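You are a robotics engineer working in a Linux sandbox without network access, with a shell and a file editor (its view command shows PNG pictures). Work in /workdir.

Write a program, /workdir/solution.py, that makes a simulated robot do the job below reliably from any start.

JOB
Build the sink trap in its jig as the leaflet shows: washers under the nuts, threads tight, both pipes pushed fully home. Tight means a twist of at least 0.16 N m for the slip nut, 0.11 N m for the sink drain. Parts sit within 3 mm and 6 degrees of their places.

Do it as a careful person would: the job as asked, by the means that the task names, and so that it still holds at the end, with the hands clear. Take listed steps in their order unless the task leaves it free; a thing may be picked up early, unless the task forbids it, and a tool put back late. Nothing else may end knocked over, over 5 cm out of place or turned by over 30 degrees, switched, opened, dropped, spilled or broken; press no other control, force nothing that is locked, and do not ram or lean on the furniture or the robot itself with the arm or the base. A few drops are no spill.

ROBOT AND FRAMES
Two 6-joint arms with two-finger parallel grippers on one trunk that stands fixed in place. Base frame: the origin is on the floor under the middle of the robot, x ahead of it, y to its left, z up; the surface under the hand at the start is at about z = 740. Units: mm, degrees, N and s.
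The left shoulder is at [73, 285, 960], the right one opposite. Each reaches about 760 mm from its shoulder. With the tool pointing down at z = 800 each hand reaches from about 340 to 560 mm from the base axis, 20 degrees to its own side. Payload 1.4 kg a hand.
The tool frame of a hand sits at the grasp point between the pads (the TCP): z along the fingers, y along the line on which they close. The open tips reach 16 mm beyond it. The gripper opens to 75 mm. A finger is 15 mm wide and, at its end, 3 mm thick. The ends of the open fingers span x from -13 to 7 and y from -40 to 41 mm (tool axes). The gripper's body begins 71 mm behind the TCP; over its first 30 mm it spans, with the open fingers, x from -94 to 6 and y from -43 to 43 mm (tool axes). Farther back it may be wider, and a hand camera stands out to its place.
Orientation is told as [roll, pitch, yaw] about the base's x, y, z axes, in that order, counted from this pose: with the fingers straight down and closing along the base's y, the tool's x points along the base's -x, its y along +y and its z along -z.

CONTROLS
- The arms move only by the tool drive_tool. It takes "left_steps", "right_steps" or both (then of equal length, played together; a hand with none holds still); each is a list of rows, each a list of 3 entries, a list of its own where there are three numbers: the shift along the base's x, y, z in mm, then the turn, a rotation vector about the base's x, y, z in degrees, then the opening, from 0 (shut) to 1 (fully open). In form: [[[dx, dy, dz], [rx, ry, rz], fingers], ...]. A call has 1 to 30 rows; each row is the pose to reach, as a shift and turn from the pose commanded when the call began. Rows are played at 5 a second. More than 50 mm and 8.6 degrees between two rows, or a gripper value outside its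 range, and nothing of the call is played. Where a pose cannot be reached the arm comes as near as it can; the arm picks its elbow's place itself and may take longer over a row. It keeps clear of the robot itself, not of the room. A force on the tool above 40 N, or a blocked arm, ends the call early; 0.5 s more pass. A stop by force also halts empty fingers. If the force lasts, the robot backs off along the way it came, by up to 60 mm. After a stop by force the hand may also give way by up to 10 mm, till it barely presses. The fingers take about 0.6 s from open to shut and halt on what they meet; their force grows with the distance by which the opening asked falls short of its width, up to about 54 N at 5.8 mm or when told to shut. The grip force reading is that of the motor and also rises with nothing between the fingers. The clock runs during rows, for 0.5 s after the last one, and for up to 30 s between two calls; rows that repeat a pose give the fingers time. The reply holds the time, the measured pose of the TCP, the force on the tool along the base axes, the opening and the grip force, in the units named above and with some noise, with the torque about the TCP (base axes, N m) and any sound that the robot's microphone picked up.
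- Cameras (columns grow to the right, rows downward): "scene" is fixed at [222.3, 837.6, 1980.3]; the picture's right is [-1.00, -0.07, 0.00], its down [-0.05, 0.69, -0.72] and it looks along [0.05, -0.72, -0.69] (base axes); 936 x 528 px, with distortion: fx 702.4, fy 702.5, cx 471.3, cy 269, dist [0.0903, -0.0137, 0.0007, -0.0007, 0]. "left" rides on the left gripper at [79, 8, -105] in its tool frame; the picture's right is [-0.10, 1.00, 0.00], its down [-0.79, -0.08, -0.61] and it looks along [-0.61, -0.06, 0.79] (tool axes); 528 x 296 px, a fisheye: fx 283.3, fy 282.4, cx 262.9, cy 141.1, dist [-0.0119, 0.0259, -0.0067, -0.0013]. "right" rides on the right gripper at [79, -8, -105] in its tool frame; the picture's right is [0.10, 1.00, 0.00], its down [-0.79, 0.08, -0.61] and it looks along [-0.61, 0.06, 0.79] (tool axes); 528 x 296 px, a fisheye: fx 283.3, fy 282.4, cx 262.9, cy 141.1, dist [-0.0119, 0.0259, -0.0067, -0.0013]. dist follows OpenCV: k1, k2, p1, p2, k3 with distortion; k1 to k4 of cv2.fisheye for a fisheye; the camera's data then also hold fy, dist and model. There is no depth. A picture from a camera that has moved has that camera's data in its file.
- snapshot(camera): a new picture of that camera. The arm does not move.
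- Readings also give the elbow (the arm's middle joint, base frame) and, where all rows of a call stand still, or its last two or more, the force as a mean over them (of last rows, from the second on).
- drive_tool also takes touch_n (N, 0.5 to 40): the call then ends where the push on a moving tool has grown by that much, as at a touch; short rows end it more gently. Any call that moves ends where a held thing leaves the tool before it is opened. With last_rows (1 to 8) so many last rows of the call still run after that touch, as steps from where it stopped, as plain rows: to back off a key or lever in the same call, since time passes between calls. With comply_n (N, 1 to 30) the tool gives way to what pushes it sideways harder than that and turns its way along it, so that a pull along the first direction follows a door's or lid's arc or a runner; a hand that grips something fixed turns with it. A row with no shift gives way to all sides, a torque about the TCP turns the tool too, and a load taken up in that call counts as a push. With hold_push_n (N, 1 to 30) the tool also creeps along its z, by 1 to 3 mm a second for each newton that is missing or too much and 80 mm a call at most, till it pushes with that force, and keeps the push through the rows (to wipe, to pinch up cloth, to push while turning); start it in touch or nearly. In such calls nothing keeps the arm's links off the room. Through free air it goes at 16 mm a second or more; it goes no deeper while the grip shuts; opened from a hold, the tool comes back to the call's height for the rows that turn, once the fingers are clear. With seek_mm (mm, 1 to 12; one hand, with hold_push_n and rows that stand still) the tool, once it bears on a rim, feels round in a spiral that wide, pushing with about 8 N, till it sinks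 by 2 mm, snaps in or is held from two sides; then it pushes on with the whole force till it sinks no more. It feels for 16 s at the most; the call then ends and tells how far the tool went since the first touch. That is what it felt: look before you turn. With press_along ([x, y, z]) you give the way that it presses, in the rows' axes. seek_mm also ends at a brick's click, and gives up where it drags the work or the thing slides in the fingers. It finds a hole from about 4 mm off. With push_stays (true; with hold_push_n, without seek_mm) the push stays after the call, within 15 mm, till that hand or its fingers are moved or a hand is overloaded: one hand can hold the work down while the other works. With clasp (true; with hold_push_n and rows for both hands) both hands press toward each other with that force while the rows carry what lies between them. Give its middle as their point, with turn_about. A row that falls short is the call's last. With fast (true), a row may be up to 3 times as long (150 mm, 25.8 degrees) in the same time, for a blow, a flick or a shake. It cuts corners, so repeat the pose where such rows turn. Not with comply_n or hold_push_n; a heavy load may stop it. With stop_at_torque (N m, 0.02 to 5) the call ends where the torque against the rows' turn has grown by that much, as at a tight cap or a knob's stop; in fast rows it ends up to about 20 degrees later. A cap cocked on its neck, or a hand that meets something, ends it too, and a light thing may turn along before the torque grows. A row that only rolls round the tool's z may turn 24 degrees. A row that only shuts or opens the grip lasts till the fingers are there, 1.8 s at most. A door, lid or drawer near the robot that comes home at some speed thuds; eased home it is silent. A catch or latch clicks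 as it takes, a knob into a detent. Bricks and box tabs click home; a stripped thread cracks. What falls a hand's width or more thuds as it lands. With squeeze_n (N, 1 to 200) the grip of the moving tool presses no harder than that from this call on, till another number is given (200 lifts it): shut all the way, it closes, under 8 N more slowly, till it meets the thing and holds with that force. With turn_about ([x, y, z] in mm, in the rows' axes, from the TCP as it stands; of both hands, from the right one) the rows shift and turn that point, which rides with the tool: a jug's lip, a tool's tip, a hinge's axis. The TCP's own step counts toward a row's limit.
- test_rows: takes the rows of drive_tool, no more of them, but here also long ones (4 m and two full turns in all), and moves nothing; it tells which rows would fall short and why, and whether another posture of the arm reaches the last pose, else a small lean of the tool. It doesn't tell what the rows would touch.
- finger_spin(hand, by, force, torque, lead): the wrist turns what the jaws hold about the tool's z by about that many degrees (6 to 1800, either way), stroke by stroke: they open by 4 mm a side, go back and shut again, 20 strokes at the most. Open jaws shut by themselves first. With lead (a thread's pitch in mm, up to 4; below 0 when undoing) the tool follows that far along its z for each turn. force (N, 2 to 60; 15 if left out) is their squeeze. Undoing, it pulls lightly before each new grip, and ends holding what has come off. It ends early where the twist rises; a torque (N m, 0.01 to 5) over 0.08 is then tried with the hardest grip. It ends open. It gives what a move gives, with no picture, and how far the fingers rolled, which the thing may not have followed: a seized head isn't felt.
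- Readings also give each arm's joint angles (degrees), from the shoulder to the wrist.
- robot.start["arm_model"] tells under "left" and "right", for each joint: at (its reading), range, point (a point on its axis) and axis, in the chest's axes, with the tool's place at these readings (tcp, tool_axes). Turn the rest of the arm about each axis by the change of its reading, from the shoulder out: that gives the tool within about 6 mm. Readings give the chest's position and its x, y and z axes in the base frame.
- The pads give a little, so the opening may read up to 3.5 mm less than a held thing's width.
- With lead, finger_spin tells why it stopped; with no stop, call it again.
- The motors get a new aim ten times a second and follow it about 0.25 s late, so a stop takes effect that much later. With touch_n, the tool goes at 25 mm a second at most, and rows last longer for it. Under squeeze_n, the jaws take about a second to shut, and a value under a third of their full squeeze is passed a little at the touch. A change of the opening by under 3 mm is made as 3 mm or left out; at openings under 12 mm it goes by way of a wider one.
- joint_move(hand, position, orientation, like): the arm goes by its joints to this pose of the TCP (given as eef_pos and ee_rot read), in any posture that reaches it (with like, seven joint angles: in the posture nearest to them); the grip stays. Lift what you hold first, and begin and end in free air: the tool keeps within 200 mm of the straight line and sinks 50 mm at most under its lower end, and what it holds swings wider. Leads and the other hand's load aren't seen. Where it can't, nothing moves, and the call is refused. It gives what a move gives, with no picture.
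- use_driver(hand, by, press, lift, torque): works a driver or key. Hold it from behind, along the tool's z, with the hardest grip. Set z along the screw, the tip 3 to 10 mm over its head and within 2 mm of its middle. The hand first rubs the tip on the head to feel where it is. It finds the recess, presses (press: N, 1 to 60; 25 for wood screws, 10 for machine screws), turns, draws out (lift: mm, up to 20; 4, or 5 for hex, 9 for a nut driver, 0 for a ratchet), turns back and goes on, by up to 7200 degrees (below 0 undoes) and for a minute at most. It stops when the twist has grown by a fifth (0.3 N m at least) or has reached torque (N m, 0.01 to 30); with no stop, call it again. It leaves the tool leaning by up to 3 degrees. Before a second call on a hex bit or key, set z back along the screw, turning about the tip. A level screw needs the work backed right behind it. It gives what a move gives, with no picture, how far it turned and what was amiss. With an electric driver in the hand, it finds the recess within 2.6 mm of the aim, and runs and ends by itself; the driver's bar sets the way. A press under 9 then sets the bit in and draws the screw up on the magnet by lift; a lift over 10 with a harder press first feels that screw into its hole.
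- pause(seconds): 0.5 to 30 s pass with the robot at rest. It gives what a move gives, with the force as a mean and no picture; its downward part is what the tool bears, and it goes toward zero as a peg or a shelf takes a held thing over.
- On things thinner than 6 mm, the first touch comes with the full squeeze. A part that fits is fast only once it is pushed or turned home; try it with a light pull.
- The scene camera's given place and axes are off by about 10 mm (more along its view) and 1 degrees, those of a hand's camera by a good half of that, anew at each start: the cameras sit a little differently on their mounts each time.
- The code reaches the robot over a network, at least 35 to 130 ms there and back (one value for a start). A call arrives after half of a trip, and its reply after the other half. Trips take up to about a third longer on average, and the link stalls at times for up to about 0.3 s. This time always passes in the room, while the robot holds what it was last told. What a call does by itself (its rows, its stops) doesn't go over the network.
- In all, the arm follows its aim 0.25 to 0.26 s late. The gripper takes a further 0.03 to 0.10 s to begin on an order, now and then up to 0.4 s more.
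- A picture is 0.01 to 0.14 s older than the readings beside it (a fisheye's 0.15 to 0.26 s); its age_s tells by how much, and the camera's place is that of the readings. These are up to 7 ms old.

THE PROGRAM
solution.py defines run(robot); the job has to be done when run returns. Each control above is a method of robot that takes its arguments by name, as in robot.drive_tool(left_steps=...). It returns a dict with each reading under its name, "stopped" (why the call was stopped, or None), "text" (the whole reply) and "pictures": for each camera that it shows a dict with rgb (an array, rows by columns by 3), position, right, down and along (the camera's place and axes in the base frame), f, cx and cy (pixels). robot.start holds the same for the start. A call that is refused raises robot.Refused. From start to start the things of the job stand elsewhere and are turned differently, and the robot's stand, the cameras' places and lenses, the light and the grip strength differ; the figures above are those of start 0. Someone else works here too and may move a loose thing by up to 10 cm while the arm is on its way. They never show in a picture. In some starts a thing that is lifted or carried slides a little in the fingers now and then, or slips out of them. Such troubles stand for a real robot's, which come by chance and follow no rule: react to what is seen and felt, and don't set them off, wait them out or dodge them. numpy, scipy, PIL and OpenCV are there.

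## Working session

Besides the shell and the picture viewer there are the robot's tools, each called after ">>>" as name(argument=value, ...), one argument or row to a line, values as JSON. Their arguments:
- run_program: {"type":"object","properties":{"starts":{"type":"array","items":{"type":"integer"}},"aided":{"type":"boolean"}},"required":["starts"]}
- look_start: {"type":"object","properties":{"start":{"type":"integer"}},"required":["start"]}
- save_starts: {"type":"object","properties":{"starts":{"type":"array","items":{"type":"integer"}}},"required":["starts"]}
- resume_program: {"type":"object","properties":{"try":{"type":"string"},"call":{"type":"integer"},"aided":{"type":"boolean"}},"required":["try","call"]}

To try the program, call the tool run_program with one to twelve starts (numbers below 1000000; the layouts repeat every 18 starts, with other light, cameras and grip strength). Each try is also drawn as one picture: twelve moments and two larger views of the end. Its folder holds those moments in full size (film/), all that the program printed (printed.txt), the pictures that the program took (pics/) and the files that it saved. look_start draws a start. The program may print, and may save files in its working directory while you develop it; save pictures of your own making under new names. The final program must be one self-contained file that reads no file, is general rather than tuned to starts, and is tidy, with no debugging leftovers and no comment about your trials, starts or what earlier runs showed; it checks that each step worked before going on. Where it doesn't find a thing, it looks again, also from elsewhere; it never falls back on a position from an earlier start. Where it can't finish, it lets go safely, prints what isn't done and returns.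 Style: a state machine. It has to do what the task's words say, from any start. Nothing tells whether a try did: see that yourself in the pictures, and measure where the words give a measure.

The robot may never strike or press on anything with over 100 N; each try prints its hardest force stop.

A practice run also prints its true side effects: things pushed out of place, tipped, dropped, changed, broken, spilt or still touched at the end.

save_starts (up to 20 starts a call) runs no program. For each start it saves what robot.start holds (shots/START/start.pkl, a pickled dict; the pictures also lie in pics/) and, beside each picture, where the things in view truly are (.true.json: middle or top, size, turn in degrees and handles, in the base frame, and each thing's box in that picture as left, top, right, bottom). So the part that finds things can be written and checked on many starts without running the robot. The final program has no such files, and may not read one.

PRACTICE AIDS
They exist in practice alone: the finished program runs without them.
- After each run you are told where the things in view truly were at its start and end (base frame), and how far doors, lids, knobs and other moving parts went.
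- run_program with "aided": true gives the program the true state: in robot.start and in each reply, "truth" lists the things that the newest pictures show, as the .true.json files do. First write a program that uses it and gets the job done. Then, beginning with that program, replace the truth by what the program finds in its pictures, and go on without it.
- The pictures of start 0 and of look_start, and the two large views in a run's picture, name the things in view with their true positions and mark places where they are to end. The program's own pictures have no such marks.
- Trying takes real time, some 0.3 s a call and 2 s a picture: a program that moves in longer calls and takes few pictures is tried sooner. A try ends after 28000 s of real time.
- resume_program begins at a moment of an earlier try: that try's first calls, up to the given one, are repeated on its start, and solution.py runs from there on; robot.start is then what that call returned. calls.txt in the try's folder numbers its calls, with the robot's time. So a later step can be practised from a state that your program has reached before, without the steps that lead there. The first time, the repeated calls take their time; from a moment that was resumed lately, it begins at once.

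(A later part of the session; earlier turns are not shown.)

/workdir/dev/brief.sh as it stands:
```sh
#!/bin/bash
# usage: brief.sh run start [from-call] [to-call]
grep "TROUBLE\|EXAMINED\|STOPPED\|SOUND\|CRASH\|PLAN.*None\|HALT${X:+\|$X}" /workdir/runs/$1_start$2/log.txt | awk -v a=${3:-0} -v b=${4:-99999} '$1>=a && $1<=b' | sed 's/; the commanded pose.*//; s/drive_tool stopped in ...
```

```bash
cd /workdir; cat src/q_mate.py
```

```text
# ---------------------------------------------------------------- fitting a part

NEAR_THREAD = -11.5


def wrist_lever(arm, q):
    """How far, horizontally, the fingertips are from the wrist."""
    frames = arm.links.frames(q)
    return np.linalg.norm((frames[-1] - frames[3])[..., :2, 3], axis=-1)


class Mating:
    """A hand that brings the part in it to its place. Depths count along the way in, and are zero at home."""

    def __init__(self, bench, part, move):
        self.bench, self.part, self.move, self.arm = bench, part, move, move.arm
        self.like = move.tool @ inv(move.grip)
        self.gauge, self.near = Gauge(bench, self.arm, part.base), False
        self.aside, self.slant = np.zeros(3), IDENTITY

    def home(self):
        return likeness(self.part, self.part.goal(), self.like)

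    def way(self):
        return self.home()[:3, :3] @ self.part.way

    def pose(self):
        return self.arm.tool() @ self.arm.hold

    def mouth(self):
        return apply(self.pose(), self.part.mouth)

    def offset(self):
        """The part's depth, how far it is off to the side, and its tilt."""
        off, way = self.mouth() - apply(self.home(), self.part.mouth) - self.aside, self.way()
        return off @ way, norm(np.cross(off, way)), angle_between(self.pose()[:3, :3] @ self.part.way, way)

    def tool_at(self, depth):
        """The tool's pose with the part at a depth, set aside and slanted as is wanted at present."""
        home = self.home()
        return shift(depth * self.way() + self.aside) @ about(apply(home, self.part.mouth), self.slant) @ home @ inv(self.arm.hold)

    def aim(self, across, along):
        part = self.part
        return Aim(apply(self.arm.hold, part.mouth), self.way(), across, along, tilt=1.5, spin=8.0 if part.is_round else 1.5)

    def hover(self, depth, across, along):
        return self.arm.settle(self.tool_at(depth), self.aim(across, along))

    def advance(self, depth, force=0.0, step=2.5, across=0.5, along=0.7, patience=2):
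        """Work the part in by taps till it is at a depth or goes no farther. Returns the depth reached."""
        arm, aim, idle = self.arm, self.aim(across, along), 0
        deepest = here = self.offset()[0]
        while here < depth - 0.5 and idle < patience:
            miss, point = aim.miss(arm.tool(), self.tool_at(min(depth + along, here + step)))
            stopped = arm.tap(arm.best_change(miss, point, aim.weights), arm.load_for(point, force * self.way()), free=False)
            checked(stopped, 'fitting the ' + self.part.name)
            here = self.offset()[0]
            idle, deepest = 0 if here > deepest + 0.4 else idle + 1, max(deepest, here)
            note('mate', self, 'advance %.0f' % force)
        return here

    def look(self, touched=False):
        support = self.gauge.look(touched)
        note('mate', self, 'look')
        if is_empty(self.arm) or support[self.part] < 0.3:
            raise Trouble('the %s has slipped' % self.part.name)

    def bring(self):
        bench, arm = self.bench, self.arm
        bench.park(arm.other)
        bench.go(arm, arm.links.joints(self.tool_at(-self.part.run)))
        self.near, arm.heard = True, ''
        for again in (False, True, True):
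            self.look(again)
            if self.gauge.sees_trap():
                return
        raise Trouble('the %s is not to be seen' % self.part.base.name)

    def misses_seal(self):
        """Whether the seal that belongs under the part has gone."""
        seal = self.part.seal
        return self.gauge.in_view.get(seal, 0) > 40 and self.gauge.support[seal] < 0.15

    def line_up(self, across, short=3.0):
        """Bring the part to just short of where it goes in."""
        if self.offset()[0] < -self.part.entry - short - 6:
            self.hover(-self.part.entry - short - 4, 1.2, 2.5)
            self.look()
        for _ in range(3):
            self.hover(-self.part.entry - short, across, 1.8)
            self.look()
            if self.offset()[1] < 1.4 * across:
                break

    def enter(self, across, least):
        """Get the part `least` mm into its opening. Whenever it lands on the rim, try a little to one side."""
        inside = least - self.part.entry
        outward = self.across_view()
        for ahead, beside in ((0, 0), (0, 0), (1, 0), (-1, 0), (0, 0.7), (0, -0.7), (1.8, 0), (-1.8, 0), (1, 0.7), (-1, -0.7), (1, -0.7), (-1, 0.7)):
            self.aside = ahead * outward + beside * np.cross(self.way(), outward)
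            self.line_up(across)
            for along in (2.0, 1.0):
                self.advance(inside + 1.5, step=4.0, across=across, along=along)
                self.look(True)
                if self.offset()[0] > inside:
                    return
                if self.offset()[1] > 1.6 * across:
                    break
        raise Trouble('the %s does not go in' % self.part.name)

    def across_view(self):
        """The direction across the way in that leads away from the camera; along it the camera judges worst."""
        ray = self.mouth() - (self.arm.tool() @ self.arm.seat)[:3, 3]
        return unit(ray - ray @ self.way() * self.way())

    def pose_for(self, aside, lead, depth):
        """Set the part aside and slant it, so that the edge toward `lead` goes ahead by as many degrees as that is long."""
        self.aside, self.slant = aside, turn(np.cross(lead, self.way()))
        return self.tool_at(depth)

    def wriggle(self, steps, push):
        """Shake the part through poses, given as for pose_for, of which the last is a straight one."""
        goals, forces = [self.pose_for(*step) for step in steps], [push * self.way()] * len(steps)
        checked(self.arm.shake(goals, self.mouth(), forces), 'fitting the ' + self.part.name)
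        self.look(True)

    def hook_on(self, push):
        """Get a ring over the end of a pipe, which leaves it less play than the camera can make out.

        It comes slanted and set aside, so that its leading edge passes outside the pipe. Then it is drawn back till
        that edge lies against the pipe, and righted.
        """
        arm, entry, sides = self.arm, self.part.entry, np.outer((1, -1), self.across_view())
        Q = arm.links.joints(np.array([self.pose_for(2.5 * side, 12 * side, -entry - 4) for side in sides]))
        room = gaps(arm_balls(arm, Q, hand_balls(arm.side, arm.opening)), self.bench.obstacles(arm))
        side = sides[np.argmin(posture_cost(Q, -90) + 10 * np.maximum(8 - room, 0) - 20 * sides[:, 2])]
        note('log', 'hook', side @ sides[0], side, room, joint_margin(Q))
        self.pose_for(2.5 * side, 12 * side, -entry)
        self.line_up(0.8, 7.0)
        self.advance(0.5 - entry, step=3.0, across=0.8, along=1.0)
        steps = ((2.5, 12, 1), (1, 12, 3), (-1, 11, 4), (-2.5, 8, 5), (-2, 4, 7), (-1, 0, 9), (0, 0, 11))
        self.wriggle([(aside * side, slant * side, depth - entry) for aside, slant, depth in steps], push)

    def rock_on(self, depth, push, slants):
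        """Till a ring has come to a depth, rock it round and round, so that it slips off the rim that it may sit on."""
        for slant in slants:
            here, ahead = self.offset()[0], self.across_view()
            if here < depth:
                note('log', 'rock', slant)
                sides = [0 * ahead] + [apply(turn(angle * self.way()), ahead) for angle in range(0, 360, 72)] + [0 * ahead]
                self.wriggle([(-0.3 * slant * side, slant * side, here + 4) for side in sides], push)
        return self.offset()[0] > depth

    def work_in(self):
        """Get a pipe through nut and washer, which leave it less play than the camera can make out.

        It is set down leaning outward, so that one edge dips into the nut, and is then rubbed outward till that edge
        meets the wall of the hole. Under its push the bend rolls outward to its stop, and stays there.
        Where the pipe sticks, it is rubbed and rocked to and fro, in both directions by turns.
        """
        arm, bend, side = self.arm, self.part.base, np.sign(self.part.place[0, 3])
        outward, sideways = side * bend.goal()[:3, 0], side * bend.goal()[:3, 1]
        self.aside, self.slant = -2.5 * outward, turn((ROLL + 5 - side * bend.deviation()[4]) * sideways)
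        self.line_up(1.0, 6.0)
        self.advance(3 - self.part.entry, step=4.0, across=1.0, along=1.5)
        self.look(True)
        self.aside, depth, idle = np.zeros(3), self.offset()[0], 0
        while depth < -5 and idle < 6:
            lean = np.interp(depth, (-32, -26, -20), (5, 2.5, -1.5)) * sideways
            rolled = about(apply(bend.pose, bend.pivot), turn((ROLL - side * bend.deviation()[4]) * sideways))
            rubs = np.outer((0, 2, 4, 4, 0), (depth < -21) * outward)
            if idle:
                rubs = np.outer((-2, -4, -1, 2, 4, 1, 0), outward if idle % 2 else sideways)
            goals = []
            for rub in rubs:
                self.slant = turn(lean + 0.6 * (idle > 0) * np.cross(UP, rub))
                goals.append(rolled @ self.tool_at(depth + 8))
            checked(arm.shake(goals, self.mouth(), rubs + (3 + idle) * self.way()), 'fitting the ' + self.part.name)
            note('log', 'shaken', idle)
            self.look(True)
            depth, idle = self.offset()[0], 0 if self.offset()[0] > depth + 2 else idle + 1
        self.slant = IDENTITY

    def confirm(self, depth):
        self.look(True)
        if self.offset()[0] < depth:
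            raise Trouble('the %s sticks on its way in' % self.part.name)

    def back_out(self):
        """Draw the part away again, unless it may have caught its thread and would take the trap along."""
        if not self.near or self.arm.held is not self.part:
            return
        if self.part.how == SCREWED_ON and self.offset()[0] > NEAR_THREAD and self.offset()[1] < 5:
            self.keep_hold()
        else:
            self.arm.glide(shift(min(-self.part.run - self.offset()[0], 0) * self.way()) @ self.arm.tool(), pace=6)

    def keep_hold(self):
        """Count the part as standing in the trap, with the hand still on it."""
        self.arm.relax()
        self.part.mark(True, spun(shift(self.offset()[0] * self.way()) @ self.home(), self.pose()))
        self.arm.held = None

    def release(self):
        """Let go, and watch where the part comes to rest."""
        arm, part = self.arm, self.part
        arm.relax()
        part.mark(True, self.pose())
        arm.grip(self.move.opening)
        arm.held = None
        gauge = Gauge(self.bench, arm, part, DROPPED)
        for distance in (15.0, BACK_OFF - 15.0):
            checked(arm.glide(drawn_back(arm.tool(), distance)), 'leaving the ' + part.name)
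            support = gauge.look()[part]
        note('released', self, support)


class Grasp:
    """A hand at a part that is already in the trap. Spins are degrees about the part's axis, counted from `grip`."""
    PLAY = 13.0
    FIRM, TIGHT = 0.24, 0.36  # N m, as read with the friction of the joints

    def __init__(self, bench, part, arm, grip, width, stroke=0.0):
        self.bench, self.part, self.arm, self.grip, self.width, self.stroke = bench, part, arm, grip, width, stroke
        self.bend, self.gauge = bench.parts[0], Gauge(bench, arm, part)

    @classmethod
    def best(cls, bench, part, strokes=(0,)):
        """The grasp with which a hand can most easily bear down on the part, and turn it by one of the strokes."""
        options, pads = [], apply(part.grips, [PAD])[:, 0]
        for arm in bench.arms:
            obstacles = bench.obstacles(arm, part, as_parked=True)
            tools = part.pose @ part.spins @ part.grips[:, None]
            Q = arm.links.joints(tools)
            costs = posture_cost(Q, 8) + 0.02 * travel(arm.q, Q) + 0.15 * wrist_lever(arm, Q) + bench.distaste(arm, Q)
            costs += 4 * np.maximum(6 - joint_margin(arm.links.joints(drawn_back(tools))), 0)
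            costs += (part.grip_costs + 2 * np.hypot(pads[:, 0], pads[:, 1]))[:, None]
            costs[part.grip_costs > 100] = np.inf
            for g in np.flatnonzero(np.isfinite(costs).any(1)):
                reached = np.isfinite(costs[g])
                room = gaps(arm_balls(arm, Q[g, reached], hand_balls(arm.side, part.widths[g] + cls.PLAY)), obstacles)
                costs[g, reached] += np.where(room > 2.0, 4 * np.maximum(7 - room, 0), np.inf)
            for stroke in strokes:
                worst = np.max([np.roll(costs, k, 1) for k in range(stroke // 10 + 1)], 0) + 3000 / max(stroke, 10)
                g, s = np.unravel_index(np.argmin(worst), worst.shape)
                options.append((worst[g, s], arm, part.spins[s] @ part.grips[g], part.widths[g], stroke))
        cost, *grasp = min(options, key=lambda option: option[0])
        note('log', 'grasp', cost, grasp[0].name, angle_between((part.pose @ grasp[1])[:3, 2], -UP), *grasp[2:])
        if np.isinf(cost):
            raise Trouble('there is no room to take hold of the ' + part.name)
        return cls(bench, part, *grasp)

    def tool_at(self, spin=0.0):
        return self.part.pose @ rot_z(spin) @ self.grip

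    def swing_to(self, spin, force=None):
        checked(self.arm.glide(self.tool_at(spin), 16.0, inv(self.grip)[:3, 3], force), 'turning the ' + self.part.name)

    def come(self):
        """Bring the open hand round the part: straight, if it is close by and nothing is in the way."""
        bench, arm = self.bench, self.arm
        for hand in bench.arms:
            if self.part.distance(apply(hand.tool(), [PAD]))[0] < 35:
                hand.grip(min(hand.opening + self.PLAY, FULL_OPENING))
                way = arm.links.joints(np.array([blend(hand.tool(), self.tool_at(), share) for share in np.linspace(0.2, 1, 8)]))
                balls = arm_balls(arm, way, hand_balls(arm.side, self.width + self.PLAY))
                if hand is arm and joint_margin(way).min() > 2 and gaps(balls, bench.obstacles(arm)).min() > 1.0:
                    return
                checked(hand.glide(drawn_back(hand.tool())), 'leaving the ' + self.part.name)
        bench.park(arm.other)
        stand_off(bench, Move('hold', arm, self.tool_at(), opening=self.width + self.PLAY))
        self.gauge.look(True)
        checked(arm.glide(drawn_back(self.tool_at(), 20)), 'reaching for the ' + self.part.name)
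        arm.settle(drawn_back(self.tool_at(), 20), Aim(PAD, arm.tool()[:3, 2], across=2.5, along=4.0, tilt=3.0))
        self.gauge.look()

    def take_hold(self, squeeze):
        arm = self.arm
        arm.grip(self.width + self.PLAY)
        self.swing_to(0.0)
        if self.gauge.look(True)[self.part] < 0.3:
            raise Trouble('the %s is not to be seen between the fingers' % self.part.name)
        arm.settle(self.tool_at(), Aim(PAD, across=2.5, along=2.0, tilt=3.0, spin=10.0 if self.part.is_round else 2.0), tries=5)
        arm.grip(0.0, squeeze)
        if not max(self.width - 7, 1.5) < arm.opening < self.width + 4:
            raise Trouble('the fingers did not close on the ' + self.part.name)

    def turn(self, stroke, squeeze, push):
        """Make one stroke down the thread. Returns the twist that it took."""
        self.take_hold(squeeze)
        for spin in np.linspace(0, -stroke, (stroke + 49) // 50 + 1)[1:]:
            self.swing_to(spin, -push * UP)
            twist = self.arm.torque[2]
            note('log', 'stroke', spin, 'depth', self.part.misfit()[0], 'twist', self.arm.torque[2], 'w', self.arm.opening)
            if twist > self.FIRM:
                break
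        self.arm.relax()
        return twist

    def screw_down(self):
        """Turn the part, with a squeeze under which the fingers slip on a tight one. Returns whether it has got tight."""
        twists = self.part.twists
        for turned in range(0, 1700 + 4 * self.stroke, self.stroke):
            firm = [twist for twist in twists[-4:] if twist > self.FIRM]
            if len(firm) == 4 or (len(firm) > 1 and max(firm) > self.TIGHT):
                return True
            if firm:
                twists.append(self.turn(20, 17.0 * 1.3 ** (len(firm) - 1), 0.0))
            else:
                twists.append(self.turn(self.stroke, 17.0, 2.5 * (turned < 500 or self.part.misfit()[0] < -4)))
        return False

    def watch_roll(self):
        """The bend rolls in the jig when the hand moves what is fixed to it; work out how far it has."""
        centre, axis = apply(self.bend.pose, self.bend.pivot), self.bench.jig.pose[:3, 1]
        was, now = (np.cross(apply(tool, PAD) - centre, axis) for tool in (self.tool_at(), self.arm.tool()))
        self.bend.pose = about(centre, swing(was, now)) @ self.bend.pose
        self.look()

    def look(self):
        """Look at the part while the fingers are shut on it."""
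        self.gauge.look(True)
        self.grip = inv(self.part.pose) @ self.arm.tool()

    def align(self):
        """Turn the part about its axis till it points the right way."""
        arm, part = self.arm, self.part
        for _ in range(5):
            spin = as_nudge(inv(part.place) @ part.local)[5]
            note('log', 'spin', spin)
            if abs(spin) < 0.8:
                break
            arm.settle(self.tool_at(-spin), Aim(inv(self.grip)[:3, 3], across=1.0, along=2.0, tilt=2.0, spin=0.6), tries=4)
            part.pose = spun(part.pose, arm.tool() @ inv(self.grip))
            self.watch_roll()

    def push(self):
        """Push the part down ever harder, the hardest pushes only briefly. Returns whether it has snapped home."""
        arm, part = self.arm, self.part
        for force in np.arange(4.0, 41.0, 4.0):
            snapped = any('snap' in hand.heard for hand in self.bench.arms)
            command = arm.pressing(apply(part.pose, 15 * UP), -force * part.pose[:3, 2])
            if arm.can_keep(command):
                arm.play(np.linspace(arm.command, command, 4)[1:])
            elif not snapped:
                arm.play([command, command, arm.command], rest=0)
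            note('log', 'push', force, arm.can_keep(command), arm.force.round(0), arm.torque, part.misfit()[0], difference(self.tool_at(), arm.tool()).round(1))
            if snapped:
                break
            if force in (8.0, 16.0):
                self.watch_roll()
        arm.relax(rows=5)
        if any('snap' in hand.heard for hand in self.bench.arms):
            part.make_fast()
        self.watch_roll()
        return part.fast

    def straighten(self):
        """Stand the trap upright in the jig."""
        arm, bend = self.arm, self.bend
        for _ in range(4):
            lean = turn_vector(swing(bend.pose[:3, 2], bend.goal()[:3, 2]))
            roll = lean @ self.bench.jig.pose[:3, 1]
            note('log', 'roll', roll, norm(lean))
            if abs(roll) < 0.7:
                break
            goal = about(apply(bend.pose, bend.pivot), turn(lean)) @ arm.tool()
            arm.settle(goal, Aim(PAD, across=1.0, along=1.0, tilt=2.0), tries=5)
            self.watch_roll()

    def slide_home(self):
        """Move the part along its way in, to its place."""
        arm, part = self.arm, self.part
        for _ in range(4):
            along, way, before = part.misfit()[0], part.pose[:3, :3] @ part.way, apply(arm.tool(), PAD)
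            note('log', 'slide', along)
            if abs(along) < 0.6:
                break
            arm.settle(shift(-along * way) @ arm.tool(), Aim(PAD, way, across=1.0, along=0.5, tilt=2.0), tries=5)
            part.pose = shift((apply(arm.tool(), PAD) - before) @ way * way) @ part.pose
            self.look()

    def take_out(self):
        """Count the part as being in the hand again, and draw it out of the trap."""
        arm, part = self.arm, self.part
        away = -(part.run + part.misfit()[0]) * part.goal()[:3, :3] @ part.way
        part.mark(False, part.pose)
        arm.held, arm.hold, arm.width = part, inv(arm.tool()) @ part.pose, self.width
        checked(arm.glide(shift(away) @ arm.tool(), pace=6), 'taking out the ' + part.name)

    def let_go(self):
        self.arm.grip(self.width + self.PLAY)
        checked(self.arm.glide(drawn_back(self.arm.tool())), 'leaving the ' + self.part.name)
        self.gauge.look(True)


def take_grasp(bench, part, squeeze):
    grasp = Grasp.best(bench, part)
    grasp.come()
    grasp.take_hold(squeeze)
    grasp.look()
    return grasp


def watch(bench, part, doubt):
    """Look at a fitted part from two sides. Returns whether it was to be seen."""
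    if not part.could_be_there():
        part.local = likeness(part, part.place, part.local)
    eyes, seen, local = [], 0, part.local
    for _ in range(4):
        arm = bench.aim_at(part.middle, eyes, square_to=part.pose[:3, 2] * (part.how == SLID_ON))
        if arm is not None:
            eyes.append((arm.tool() @ arm.seat)[:3, 3])
            if Gauge(bench, arm, part, doubt * 0.6 ** seen).look()[part] > 0.45 and part.could_be_there():
                seen, local = seen + 1, part.local
            note('watched', part, seen)
            part.local = local
        if seen == 2:
            break
    return seen > 0
```

```bash
cd /workdir; for s in 42 44 36; do echo == $s; W=150 dev/brief.sh 065 $s | tail -32; done
```

```text
== 42
190 EX trap bend -0.9 0.7 0.7 bend 510 -25 817 y-90 t0
243 EX washer 1.8 0.4 0.1 washer 512 16 883 y-53 t1
341 EX washer 2.0 0.6 0.4 washer 511 -65 863 y-63 t1
477 EX nut 0.1 0.1 0.2 nut 510 16 880 y-24 t1
621 EX nut -0.2 0.1 0.4 nut 510 -68 858 y-63 t4
718 SOUND heard snap
743 EX tailpiece 0.1 0.3 0.1 tailpiece 511 20 894 y138 t4
837 SOUND heard snap
845 EX wall arm 0.1 0.1 0.5 arm 510 -137 874 y-90 t3
865 STOPPED row 10 (left hand): the arm was blocked (hand on something outside)
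865 !! the left hand ran into something
889 !! the fingers did not close on the wall flange
891 PLAN wall flange None
891 !! the wall flange is not where it should be
976 !! the left arm cannot reach that far
978 PLAN wall flange None
978 !! the wall flange is not where it should be
1134 !! the wall flange does not go on
1134 HALT
== 44
193 EX trap bend -0.6 0.9 1.0 bend 560 -75 817 y-90 t1
237 EX washer 1.5 0.6 0.7 washer 562 -33 882 y-44 t2
296 EX washer 1.7 0.1 0.3 washer 561 -114 864 y-42 t2
449 EX nut -0.4 0.1 0.2 nut 558 -30 878 y111 t5
592 EX nut -0.6 0.1 0.3 nut 559 -118 858 y-88 t4
649 STOPPED row 5 (right hand): the arm was blocked
650 SOUND heard snap
679 EX tailpiece 0.1 0.0 1.1 tailpiece 560 -30 894 y146 t3
787 EX wall arm 0.3 0.2 0.8 arm 569 -187 877 y-88 t7
881 SOUND heard thud
895 !! the wall flange is not in the trap
1005 !! the fingers did not close on the wall flange
1011 !! the wall flange is not where it should be
1087 !! the wall flange was not found
1097 !! the wall flange is not in the trap
1190 !! the wall flange was not found
1190 HALT
== 36
207 EX trap bend 0.2 0.2 1.2 bend 343 -449 817 y-135 t1
254 EX washer 0.8 0.2 0.2 washer 373 -420 882 y-86 t1
326 EX washer 1.1 0.8 1.2 washer 317 -477 864 y-107 t2
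456 EX nut -0.5 0.0 0.1 nut 374 -420 879 y-65 t2
572 EX nut -1.1 0.5 1.9 nut 313 -480 858 y154 t5
645 SOUND heard snap
657 EX tailpiece -0.2 0.1 0.8 tailpiece 377 -419 894 y136 t4
755 SOUND heard snap
763 EX wall arm -0.5 0.1 1.1 arm 266 -529 877 y-134 t1
872 !! the wall flange sticks on its way in
932 EX wall flange -2.2 0.8 11.2 flange 224 -576 899 y-52 t87
973 EX wall flange -9.6 2.8 2.7 flange 223 -577 896 y-53 t86
999 EX wall flange 1.3 1.4 2.5 flange 229 -570 896 y-54 t86
1027 EX wall flange -1.2 1.0 1.1 flange 229 -571 896 y-54 t86
1054 EX wall flange -4.9 1.0 3.0 flange 225 -574 895 y-54 t86
1084 HALT
```

```bash
cd /workdir; cat dev/sh.sh; dev/sh.sh 065 44 680 900 | cut -c1-220
```

```text
#!/bin/bash
# usage: sh.sh run start from to [exclude]
awk -v a=$3 -v b=$4 '$1>=a && $1<=b' /workdir/runs/$1_start$2/log.txt | grep -v "STATE plan\|STATE choose\|STATE handle\|reached${5:+\|$5}" | sed 's/depth //; s/; the commanded pose.*//; s/slip //g; s/ cpu=.*//; s/  */ /g' | cut -c1-${W:-150}
684 spotted wall arm 0.88 [-6.2 -3.7 -5. -0.5 0.7 0.4]
686 #gauge r arm 0.96/131 drift [ 0. 0. 0. -0. -0. 0.] arm [-0.3 -0.3 0. -0. 0. 0.1]
688 #gauge r arm 0.94/126 drift [-0. 0. 0. 0. 0. -0.] arm [ 0.1 0.7 0. 0.1 -0.1 0.1]
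697 #gauge r arm 0.94/124 drift [-0. 0. -0. -0. 0. 0.] arm [-0.3 0.1 0. -0.1 0.1 0.2]
698 closed 31.0 32.0 56.0
700 #gauge r arm 0.87/122 drift [0. 0. 0. 0. 0. 0.] arm [-0.4 -0.3 0.4 -0.5 -0. -0.4]
700 PLAN wall arm pass>l z75 | place l z75 t90 j3=67 o22
704 #gauge r arm 0.97/123 drift [0. 0. 0. 0. 0. 0.] arm [ 0. -0.2 0. -0.3 -0.1 -0.2]
709 #gauge l arm 0.92/158 drift [-0. -0.1 -0.1 -0.2 0.1 -0.1] arm [-2. 2. -3.3 -1.1 0.9 -0.4]
711 #gauge l arm 0.93/186 drift [ 0. 0. 0. 0. -0.1 0. ] arm [ 0.9 0.3 0.4 -0. -0. 0.8]
713 #gauge l arm 0.83/207 drift [-0. -0. -0. -0. -0. -0.] arm [-0.3 -0.3 -0.7 -0.3 0.1 0.2]
716 #gauge l arm 0.84/211 drift [ 0. 0. 0. 0. 0. -0.] arm [ 0.4 -0.1 0.1 -0.1 0. -0.1]
717 closed 31.0 32.0 56.5
720 #gauge l arm 0.85/181 drift [0. 0. 0. 0. 0. 0.] arm [-0.1 0.1 0.6 0.2 0.3 0.1]
721 PLAN wall arm place l z75 t90 j3=67 o22
721 STATE bring wall arm t=1285
725 #gauge l jig 0.92/317 bend 0.81/58 washer 0.00/0 washer 0.18/33 nut 0.00/0 nut 0.79/151 tailpiece 0.00/0 arm 0.85/180 drift [-0.2 0.2 -0.2 -0.3 -0
725 look -49.7 side 4.0 tilt 0.8 F [0. 1. 1.] roll -3.1
725 STATE insert wall arm t=1295
731 #gauge l jig 0.92/359 bend 0.86/80 washer 0.00/0 washer 0.00/24 nut 0.00/7 nut 0.80/134 tailpiece 0.00/0 arm 0.83/180 drift [ 0. 0.1 -0.2 0. -0.1 
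731 look -47.8 side 1.4 tilt 12.5 F [ 2. -3. -2.] roll -3.2
734 #gauge l jig 0.93/381 bend 0.88/74 washer 0.00/0 washer 0.00/24 nut 0.00/0 nut 0.80/119 tailpiece 0.00/0 arm 0.84/181 drift [ 0.1 0.1 -0.1 0.1 0. 
734 look -43.7 side 0.8 tilt 12.1 F [ 0. -2. -1.] roll -3.2
735 advance 0 -42.3 side 0.9 tilt 12.1 F [ 2. -3. -1.] roll -3.2
736 advance 0 -41.3 side 0.3 tilt 12.3 F [ 2. -4. -1.] roll -3.2
737 advance 0 -36.2 side 0.4 tilt 12.4 F [ 1. -1. -2.] roll -3.2
738 advance 0 -34.6 side 1.0 tilt 11.6 F [ 0. -3. -2.] roll -3.2
739 advance 0 -34.1 side 0.4 tilt 12.0 F [ 1. -2. -1.] roll -3.2
740 #gauge l jig 0.93/412 bend 0.96/72 washer 0.00/0 washer 0.00/0 nut 0.00/0 nut 0.84/73 tailpiece 0.00/0 arm 0.87/158 drift [ 0.1 0.1 -0.2 0.1 0. -0
740 look -34.0 side 1.3 tilt 12.0 F [ 1. -2. -1.] roll -3.2
741 shaken 0
742 #gauge l jig 0.93/430 bend 0.88/58 washer 0.00/0 washer 0.00/0 nut 0.00/0 nut 0.96/24 tailpiece 0.00/0 arm 0.87/155 drift [-0.1 0.1 -0.2 -0. -0. 0
742 look -15.5 side 1.8 tilt 5.2 F [-0. 1. 1.] roll 4.0
743 shaken 0
744 #gauge l jig 0.91/401 bend 0.90/50 washer 0.00/0 washer 0.00/0 nut 0.00/0 nut 0.00/4 tailpiece 0.00/0 arm 0.88/157 drift [-0.2 0.1 -0.1 0.1 -0.1 -
744 look -1.3 side 1.0 tilt 0.3 F [-2. 4. 1.] roll 4.2
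745 #gauge l jig 0.92/401 bend 0.84/51 washer 0.00/0 washer 0.00/0 nut 0.00/0 nut 0.00/4 tailpiece 0.00/0 arm 0.89/156 drift [-0. 0. -0.1 0.1 0.1 0. ]
745 look -1.2 side 1.1 tilt 0.3 F [-2. 4. 1.] roll 4.1
746 STATE push_home wall arm t=1324
746 grasp 416.56 right 19.13 32.0 0
755 #gauge r jig 0.89/184 bend 1.00/39 washer 0.00/0 washer 0.00/16 nut 0.00/0 nut 0.65/110 tailpiece 0.00/0 arm 0.95/94 drift [ 0.1 -0.1 0. 0.2 0.1 0
760 #gauge r jig 0.89/176 bend 0.96/55 washer 0.00/0 washer 0.00/12 nut 0.50/12 nut 0.46/123 tailpiece 0.00/0 arm 0.84/109 drift [-0.1 -0. 0. 0. 0.1 0
763 #gauge r jig 0.88/191 bend 0.97/60 washer 0.00/0 washer 0.00/12 nut 0.23/31 nut 0.54/134 tailpiece 0.00/0 arm 0.96/96 drift [ 0. -0. 0. 0.1 -0.1 0
770 #gauge r jig 0.90/194 bend 0.94/63 washer 0.00/0 washer 0.00/10 nut 0.47/19 nut 0.63/121 tailpiece 0.00/0 arm 0.91/11 drift [ 0. -0. -0. -0.1 0.2 
770 spin -0.41
771 push 4.0 True [ 1. -1. 4.] [ 0.06 -0.13 -0.07] -0.85 [ 0.3 -1.7 -1.3 -0.2 0.1 0. ]
773 #gauge r jig 0.90/195 bend 0.98/62 washer 0.00/0 washer 0.00/11 nut 0.42/19 nut 0.69/121 tailpiece 0.00/0 arm 0.89/18 drift [ 0.2 0. -0. 0. 0.1 0.
773 roll -2.65 3.0
779 #gauge r jig 0.91/196 bend 0.92/63 washer 0.00/0 washer 0.00/10 nut 0.00/19 nut 0.74/117 tailpiece 0.00/0 arm 0.92/13 drift [-0. 0. -0. -0.1 0.2 0
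779 roll -1.89 2.4
784 #gauge r jig 0.94/196 bend 0.94/63 washer 0.00/0 washer 0.00/9 nut 0.00/18 nut 0.74/119 tailpiece 0.00/0 arm 1.00/11 drift [ 0. 0. -0.1 -0. 0.1 0.
784 roll -0.31 0.55
787 #gauge r jig 0.13/182 bend 0.55/38 washer 0.00/0 washer 0.00/21 nut 0.00/0 nut 0.21/105 tailpiece 0.00/0 arm 0.48/44 drift [-0.2 -0.3 -0. -2.3 0.6
787 STATE examine wall arm t=1382
787 EXAMINED wall arm 0.3 0.2 0.8 bend [ 0.2 -0.1 0.4 0.4 -0.1 -0.2] arm 569 -187 877 y-88 t7
787 PLAN wall flange pick l z14 t45 j3=69 o17 | pass>r z3 | place r z3 t70 j3=86 o17
792 spotted wall flange 0.75 [-2.2 -0.3 -1. 0.4 -1.3 1. ]
795 #gauge l flange 0.73/143 drift [-0. 0. 0. 0. 0. -0.] flange [-0.4 -0.5 0.1 -0.1 0.2 -0. ]
797 #gauge l flange 0.69/144 drift [-0. -0.1 -0. -0. 0. -0. ] flange [-0.3 -0.1 -0.1 0. 0.2 -0. ]
806 #gauge l flange 0.69/139 drift [ 0. 0.1 0.1 0.2 -0. 0. ] flange [3. 0.5 0.1 0.1 0.5 0. ]
815 closed 56.3 58 56.3
817 #gauge l flange 0.56/125 drift [0. 0. 0. 0. 0. 0.] flange [ 0.6 -0. 0.4 -0.1 3.6 0.1]
817 PLAN wall flange pass>r z3 | place r z3 t70 j3=86 o17
820 #gauge l flange 0.66/130 drift [0. 0. 0. 0. 0. 0.] flange [ 2.6 0. -1.2 0. -2.6 -0.1]
824 #gauge r flange 0.64/204 drift [ 0. 0. 0. 0.1 -0.1 0. ] flange [-0.5 0.3 0.5 1.4 -0.9 -1.6]
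827 #gauge r flange 0.64/210 drift [ 0. -0. 0. -0. -0. -0.] flange [ 1.5 -1.1 0.9 -1.4 0.8 1.4]
829 #gauge r flange 0.60/226 drift [-0. 0. -0. 0. -0.2 -0. ] flange [-1.2 0.8 -0.3 0.1 0.1 0.3]
835 #gauge r flange 0.56/230 drift [-0. -0. 0. -0. -0. -0.] flange [-0.5 0.6 0.2 -0.1 -0. -0.1]
844 closed 56.3 58 56.4
847 #gauge r flange 0.64/190 drift [0. 0. 0. 0. 0. 0.] flange [ 0.3 0.3 -2.1 -0.6 0.3 0.2]
848 PLAN wall flange place r z3 t73 j3=93 o17
848 STATE bring wall flange t=1479
852 #gauge r jig 0.99/150 bend 0.00/0 washer 0.00/0 washer 0.00/0 nut 0.00/0 nut 0.00/0 tailpiece 0.00/0 arm 0.50/101 flange 0.59/192 drift [ 0.2 -0.2
852 look -58.1 side 10.0 tilt 2.6 F [-1. -2. 1.] roll -0.7
852 STATE slide_on wall flange t=1490
852 hook -1.0 [-0.89 0.04 0.46] [13.62 13.6 ] [ 8.35 27.09]
854 #gauge r jig 0.97/110 bend 0.00/0 washer 0.00/0 washer 0.00/0 nut 0.00/0 nut 0.00/0 tailpiece 0.00/0 arm 0.45/92 flange 0.56/192 drift [-0. 0. -0.
854 look -55.8 side 0.9 tilt 11.5 F [ 4. -2. 0.] roll -0.7
859 #gauge r jig 0.96/127 bend 0.00/0 washer 0.00/0 washer 0.00/0 nut 0.00/0 nut 0.00/0 tailpiece 0.00/0 arm 0.58/71 flange 0.57/190 drift [ 0.1 -0. -
859 look -50.3 side 0.2 tilt 11.0 F [ 2. -0. 0.] roll -0.7
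860 advance 0 -47.7 side 0.3 tilt 10.8 F [ 1. -0. -0.] roll -0.7
861 advance 0 -43.4 side 0.3 tilt 10.6 F [ 0. -1. -1.] roll -0.7
862 advance 0 -41.2 side 0.1 tilt 10.3 F [-0. 1. 0.] roll -0.7
864 #gauge r jig 0.96/169 bend 0.00/0 washer 0.00/0 washer 0.00/0 nut 0.00/0 nut 0.00/0 tailpiece 0.00/0 arm 0.52/79 flange 0.57/202 drift [ 0. 0. -0.
864 look -43.3 side 8.4 tilt 4.0 F [ 0. -1. 0.] roll -1.4
864 rock 7
867 #gauge r jig 0.97/233 bend 0.21/14 washer 0.00/0 washer 0.00/0 nut 0.00/0 nut 0.00/12 tailpiece 0.00/0 arm 0.76/72 flange 0.58/207 drift [ 0. -0. 
867 look -38.7 side 4.0 tilt 6.1 F [-1. 1. 0.] roll -1.4
868 advance 0 -35.7 side 1.8 tilt 6.5 F [ 1. -1. 0.] roll -1.4
869 advance 0 -32.5 side 0.8 tilt 6.7 F [ 3. -1. 0.] roll -1.4
870 advance 0 -28.8 side 0.2 tilt 6.3 F [ 0. -0. 1.] roll -1.4
871 advance 0 -25.2 side 0.6 tilt 6.1 F [ 2. -0. -1.] roll -1.4
872 advance 0 -22.8 side 0.3 tilt 6.0 F [-0. 0. -0.] roll -1.4
873 advance 0 -19.7 side 0.5 tilt 5.8 F [-0. -1. 0.] roll -1.4
874 advance 0 -17.0 side 0.6 tilt 5.8 F [-0. 0. -1.] roll -1.4
875 advance 0 -13.2 side 0.7 tilt 5.5 F [ 0. -0. -0.] roll -1.4
876 #gauge r jig 0.97/287 bend 1.00/16 washer 0.00/0 washer 0.00/0 nut 0.00/0 nut 0.84/45 tailpiece 0.00/0 arm 0.11/149 flange 0.53/165 drift [-0.1 -0
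876 look -1.9 side 17.7 tilt 11.5 F [ 0. -0. -0.] roll 4.9
877 advance 0 1.1 side 3.6 tilt 13.4 F [-0. 0. -1.] roll 4.9
878 #gauge r jig 0.97/280 bend 0.94/18 washer 0.00/0 washer 0.00/0 nut 0.00/0 nut 0.87/47 tailpiece 0.00/0 arm 0.23/179 flange 0.55/141 drift [ 0.1 0.
878 look 1.1 side 4.5 tilt 12.9 F [-0. 0. -1.] roll 5.0
879 #gauge r jig 0.97/279 bend 1.00/18 washer 0.00/0 washer 0.00/0 nut 0.00/0 nut 0.88/43 tailpiece 0.00/0 arm 0.22/180 flange 0.60/143 drift [ 0. -0.
879 look 0.7 side 5.3 tilt 12.5 F [-0. 0. -1.] roll 5.0
881 SOUND heard thud
883 #gauge r jig 0.98/257 bend 1.00/16 washer 0.00/0 washer 0.00/0 nut 0.00/0 nut 0.83/41 tailpiece 0.00/0 arm 0.24/170 flange 0.10/188 drift [0.1 0.1
885 #gauge r jig 0.97/232 bend 1.00/14 washer 0.00/0 washer 0.00/0 nut 0.00/0 nut 0.86/29 tailpiece 0.00/0 arm 0.27/146 flange 0.08/165 drift [-0. 0. 
885 released 0.08 [ -6.2 -2. 0.2 -11. 5. 0. ] flange 662 -227 769 y-171 t90
885 STATE examine wall flange t=1542
888 #gauge r jig 0.80/211 bend 0.94/88 washer 0.00/2 washer 0.00/3 nut 0.80/88 nut 0.83/95 tailpiece 0.76/100 arm 0.18/138 flange 0.11/72 drift [ 0.2 
888 #watched 0 [ 0.1 -0.1 0.9 -1.7 1.1 0. ]
890 #gauge r jig 0.94/429 bend 0.86/56 washer 0.00/0 washer 0.00/0 nut 0.96/23 nut 0.83/52 tailpiece 0.00/0 arm 0.28/135 flange 0.09/130 drift [ 0.2 -
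890 #watched 0 [ 1.4 -0.8 0.9 0.6 -2.1 -0. ]
892 #gauge r jig 1.00/21 bend 0.00/0 washer 0.00/0 washer 0.00/0 nut 0.00/0 nut 0.00/0 tailpiece 0.00/0 arm 0.09/128 flange 0.04/122 drift [ 0.1 -0. -
892 #watched 0 [-0.3 0.2 -0.5 0.1 0.3 -0. ]
895 #gauge r jig 0.90/370 bend 0.86/114 washer 0.00/0 washer 0.00/0 nut 0.82/74 nut 0.47/94 tailpiece 0.77/86 arm 0.28/144 flange 0.14/114 drift [ 0.2
895 #watched 0 [ 0.2 -0.7 1.9 1.3 0. -0. ]
895 TROUBLE the wall flange is not in the trap
895 STATE recover wall flange t=1568
896 STATE search wall flange t=1571
```

```bash
cd /workdir; cat dev/ck.py; ls runs/065_start44 | head -30; cat runs/065_start44/printed.txt | tail -5
```

```text
from core import *
import io,sys,core,traceback
SH={k:v for k,v in globals().items() if isinstance(v,Shape)}
class P(pickle.Pickler):
    def persistent_id(s,o):
        if o is s.robot: return 'robot'
        if isinstance(o,Shape): return next((k for k,v in SH.items() if v is o),None)
class Gone: pass
class U(pickle.Unpickler):
    def find_class(s,m,n):
        try: return super().find_class(m,n)
        except AttributeError: return Gone
    def persistent_load(s,k): return s.robot if k=='robot' else SH[k]
def save(o,robot,name):
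    with open(name,'wb') as f: p=P(f); p.robot=robot; p.dump(o)
def restore(name,robot=None):
    with open(name,'rb') as f: u=U(f); u.robot=robot; return u.load()
class Proxy:
    def __init__(s,robot,n=0): s.r,s.n,s.start,s.Refused,s.last,s.truth=robot,n,robot.start,robot.Refused,robot.start,None
    def __getattr__(s,k):
        def f(**a):
            s.n+=1; r=getattr(s.r,k)(**a)
            if k!='snapshot': s.last=r
            if r.get('truth'): s.truth=r['truth']
            if r.get('stopped'): log('STOPPED',k,r['stopped'])
            for key in r:
                if 'out of reach' in key: log('REACH',key,r[key])
                if 'sound' in key.lower() or 'heard' in key.lower(): log('SOUND',key,r[key])
            return r
        return f
R=[None]
def log(*a):
    with open('log.txt','a') as f: print('%d'%(R[0].n if R[0] else 0),*[round(float(x),2) if isinstance(x,(float,np.floating)) else x for x in a],file=f)
def desc(m):
    if m.kind=='pass': return 'pass>%s z%d'%(m.arm.name[0],apply(m.grip,PAD)[2])
    return '%s %s z%d t%d j3=%d o%d'%(m.kind,m.arm.name[0],apply(m.grip,PAD)[2],angle_between(m.tool[:3,2],-UP),m.arm.links.joints(m.tool)[2],m.opening-m.width)+' above'*bool(m.from_above)
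def n_gauge(g,pic,outs,poses,x):
    log('#gauge',g.arm.name[0],' '.join('%s %.2f/%d'%(t.name.split()[-1],s,o.count) for (t,s),o in zip(g.support.items(),outs)),'drift',x[:6].round(1),*[w for t,v in zip(g.doubts,x[6:].reshape(-1,6)) for w in (t.name.split()[-1],v.round(1))])
    os.makedirs('g',exist_ok=True); c=copy.copy(pic); c.arm=None
    with open('g/%d.pkl'%(R[0].n if R[0] else 0),'wb') as f: pickle.dump((c,[(t.name,T) for t,T in zip(g.support,poses)]),f)
    cv2.imwrite('g/%d.jpg'%(R[0].n if R[0] else 0),draw(pic,list(zip(outs,poses)),3,box=((263,120),300,230))[...,::-1])
def n_spotted(p,s,T,pic):
    log('  spotted',p.name,s,difference(p.pose@shift(p.shape.middle),T@shift(p.shape.middle)).round(1))
    os.makedirs('g',exist_ok=True); c=copy.copy(pic); c.arm=None; U=inv(pic.pose)@T
    with open('g/%d.pkl'%R[0].n,'wb') as f: pickle.dump((c,[('before',inv(pic.pose)@p.pose),(p.name,U)]),f)
    cv2.imwrite('g/%d.jpg'%R[0].n,draw(pic,[(Outline(pic,p.shape,U),U)],3,box=((263,120),300,230))[...,::-1])
NOTES.update(gauge=n_gauge,reached=lambda a,left,d:log('  reached',left,d.round(1)),closed=lambda a,w:log('  closed',a.opening,w,R[0].last[a.name+'_grip_force']),
    spotted=n_spotted,plan=lambda p,ms:log('PLAN',p.name,' | '.join(map(desc,ms)) if ms else None),log=log)
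def checkpoint(job,state):
    keep=job.bench.pictures; job.bench.pictures=keep if state=='take_stock' else []
    save((job,state),R[0],'ck_%d_%s.pkl'%(R[0].n,state)); job.bench.pictures=keep
def begin(robot,ck=None):
    """ck: (try, call)"""
    if ck is None or 'time' not in robot.start or robot.start['time']==0:
        R[0]=Proxy(robot); job=Job(R[0]); return job,job.survey
    R[0]=Proxy(robot,ck[1]); f=sorted(glob.glob('/workdir/runs/%s*/ck_%d_*.pkl'%ck),key=os.path.getmtime)[-1 if len(ck)<3 else ck[2]]
    job,state=restore(f,R[0]); refresh(job,robot); return job,getattr(job,state,None)
def machine(job,state,until=lambda job,state:False):
    while state:
        checkpoint(job,state.__name__); log('STATE',state.__name__,job.part.name if job.part else '','t=%.0f cpu=%.0f'%(R[0].last.get('time',0),time.process_time()))
        if until(job,state.__name__): return state
        try: state=state()
        except Trouble as e: log('TROUBLE',e); return None
        except Exception: log('CRASH',traceback.format_exc(-3)); return None

def refresh(job,robot):
    """bring a checkpoint up to the present code"""
    b=job.bench; new=Job(Proxy(robot)); nb=new.bench
    for o,n in [(job,new),(b,nb)]+list(zip(b.arms,nb.arms)):
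        for k,v in n.__dict__.items(): o.__dict__.setdefault(k,v)
    for o in b.parts:
        if 'pose' in o.__dict__: o.local=o.__dict__.pop('pose'); o.was=o.fitted; o.fitted=False
    for o in b.parts:
        if o.__dict__.pop('was',False): o.mark(True,o.local)
    m=dict(zip([nb.jig]+nb.parts,[b.jig]+b.parts))
    for o,n in zip(b.parts,nb.parts):
        for k,v in n.__dict__.items():
            if k not in ('pose','local','fitted') and not (k in KEEP and k in o.__dict__): o.__dict__[k]=m.get(v,v) if isinstance(v,Thing) else v
KEEP=('base','done','fast','last_seen','play')
def n_lag(a,slid):
    with open('lag.txt','a') as f: print(a.side,a.held.weight if a.held else -1,*a.q.round(2),*(a.way*slid),*(a.command-a.q).round(2),file=f)
NOTES.update(lag=n_lag)
def n_mate(m,what):
    a=m.arm; log('  ',what,'depth %.1f side %.1f tilt %.1f'%m.offset(),'F',a.force.round(0),'roll %.1f'%m.bench.parts[0].deviation()[4])
NOTES.update(mate=n_mate,path=lambda a,p,room,slope:slope<.15 and log('  path',a.name,len(p),room,slope))
def fit_state(part):
    return as_nudge(inv(likeness(part,part.goal(),part.pose))@part.pose).round(1)

def wrench(a,point,way=0.):
    """force and torque that the tool exerts, from the leads"""
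    J=a.links.jacobian(a.joints(),point); A=np.hstack([np.degrees(J[:3].T)/1000,J[3:].T])
    return np.linalg.solve(A,STIFFNESS*(a.command-a.q-a.balance(a.q)-way*a.band(a.q)))

def tru(part):
    """true centre, yaw, tilt of the nearest thing of this name; and the believed one"""
    key=part.name.split()[-1]; c=[t for t in (R[0].truth or []) if t['name'].split()[-1]==key]
    if not c: return 'unseen'
    ref=apply(part.goal(),part.shape.middle) if isinstance(part,Part) else part.middle
    t=min(c,key=lambda t:norm(np.array(t['centre'])-ref)); return '%s %s y%d t%d'%(key,' '.join('%d'%x for x in t['centre']),t['yaw'],t['tilt'])
def lead_read(a):
    r=R[0].last; J=a.links.jacobian(a.q,a.links.tool(a.q)[:3,3])
    return -(np.degrees(np.array(r[a.name+'_contact_force'])@J[:3])/1000+np.array(r[a.name+'_torque'])@J[3:])/STIFFNESS

NOTES.update(released=lambda m,s:log('  released',s,fit_state(m.part),tru(m.part)))
def auto(robot,run):
    """the checkpoint of that run whose time is the robot's"""
    t=robot.start.get('time',0); best=None
    for d in glob.glob('/workdir/runs/%s*'%run):
        if not os.path.exists(d+'/calls.txt') or os.path.abspath(d)==os.getcwd(): continue
        for l in open(d+'/calls.txt'):
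            w=l.split()
            if len(w)>2 and w[0].isdigit() and abs(float(w[1])-t)<.3 and glob.glob('%s/ck_%s_*'%(d,w[0])): best=(os.path.basename(d),int(w[0]))
    return best

class Halt(BaseException): pass
UNTIL=[None]
def n_state(job,state):
    name=state.__name__; checkpoint(job,name)
    log('STATE',name,job.part.name if job.part else '','t=%.0f cpu=%.0f'%(R[0].last.get('time',0),time.process_time()))
    if UNTIL[0] and UNTIL[0](job,name): raise Halt
def n_stock(b):
    log('STOCK',' '.join('%s:%s'%(p.name.split()[-1][:5],'?' if p.pose is None else '%d,%d,%d/%d'%(*p.middle,angle_between(p.pose[:3,2],UP))) for p in [b.board]+b.parts if not getattr(p,'fitted',0)))
NOTES.update(state=n_state,stock=n_stock,watched=lambda p,n:log('#watched',n,fit_state(p)),
    examined=lambda p:log('EXAMINED',p.name,'%.1f %.1f %.1f'%p.misfit(),'bend',fit_state(p.base if 0 else next(q for q in [p,getattr(p,'base',0),getattr(p.base,'base',0),getattr(getattr(p.base,'base',0),'base',0)] if q.name=='trap bend')),tru(p)))
def drive(robot,ck=None,until=None,state=None,prepare=None):
    job,first=begin(robot,ck); UNTIL[0]=until
    if prepare: prepare(job)
    try: job.run(getattr(job,state) if state else first)
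    except Halt: log('HALT')
    except Exception: log('CRASH',traceback.format_exc(-4))
    return job
calls.txt
ck_0_survey.pkl
ck_1005_recover.pkl
ck_1007_handle.pkl
ck_1007_plan.pkl
ck_1011_recover.pkl
ck_1013_plan.pkl
ck_1013_search.pkl
ck_1087_recover.pkl
ck_1088_examine.pkl
ck_1097_recover.pkl
ck_1098_plan.pkl
ck_1098_search.pkl
ck_1190_recover.pkl
ck_128_choose.pkl
ck_128_foresee.pkl
ck_128_handle.pkl
ck_128_plan.pkl
ck_143_handle.pkl
ck_143_plan.pkl
ck_162_bring.pkl
ck_162_plan.pkl
ck_166_cradle.pkl
ck_188_examine.pkl
ck_193_choose.pkl
ck_193_handle.pkl
ck_193_plan.pkl
ck_207_bring.pkl
ck_207_plan.pkl
ck_210_drop_in.pkl
```

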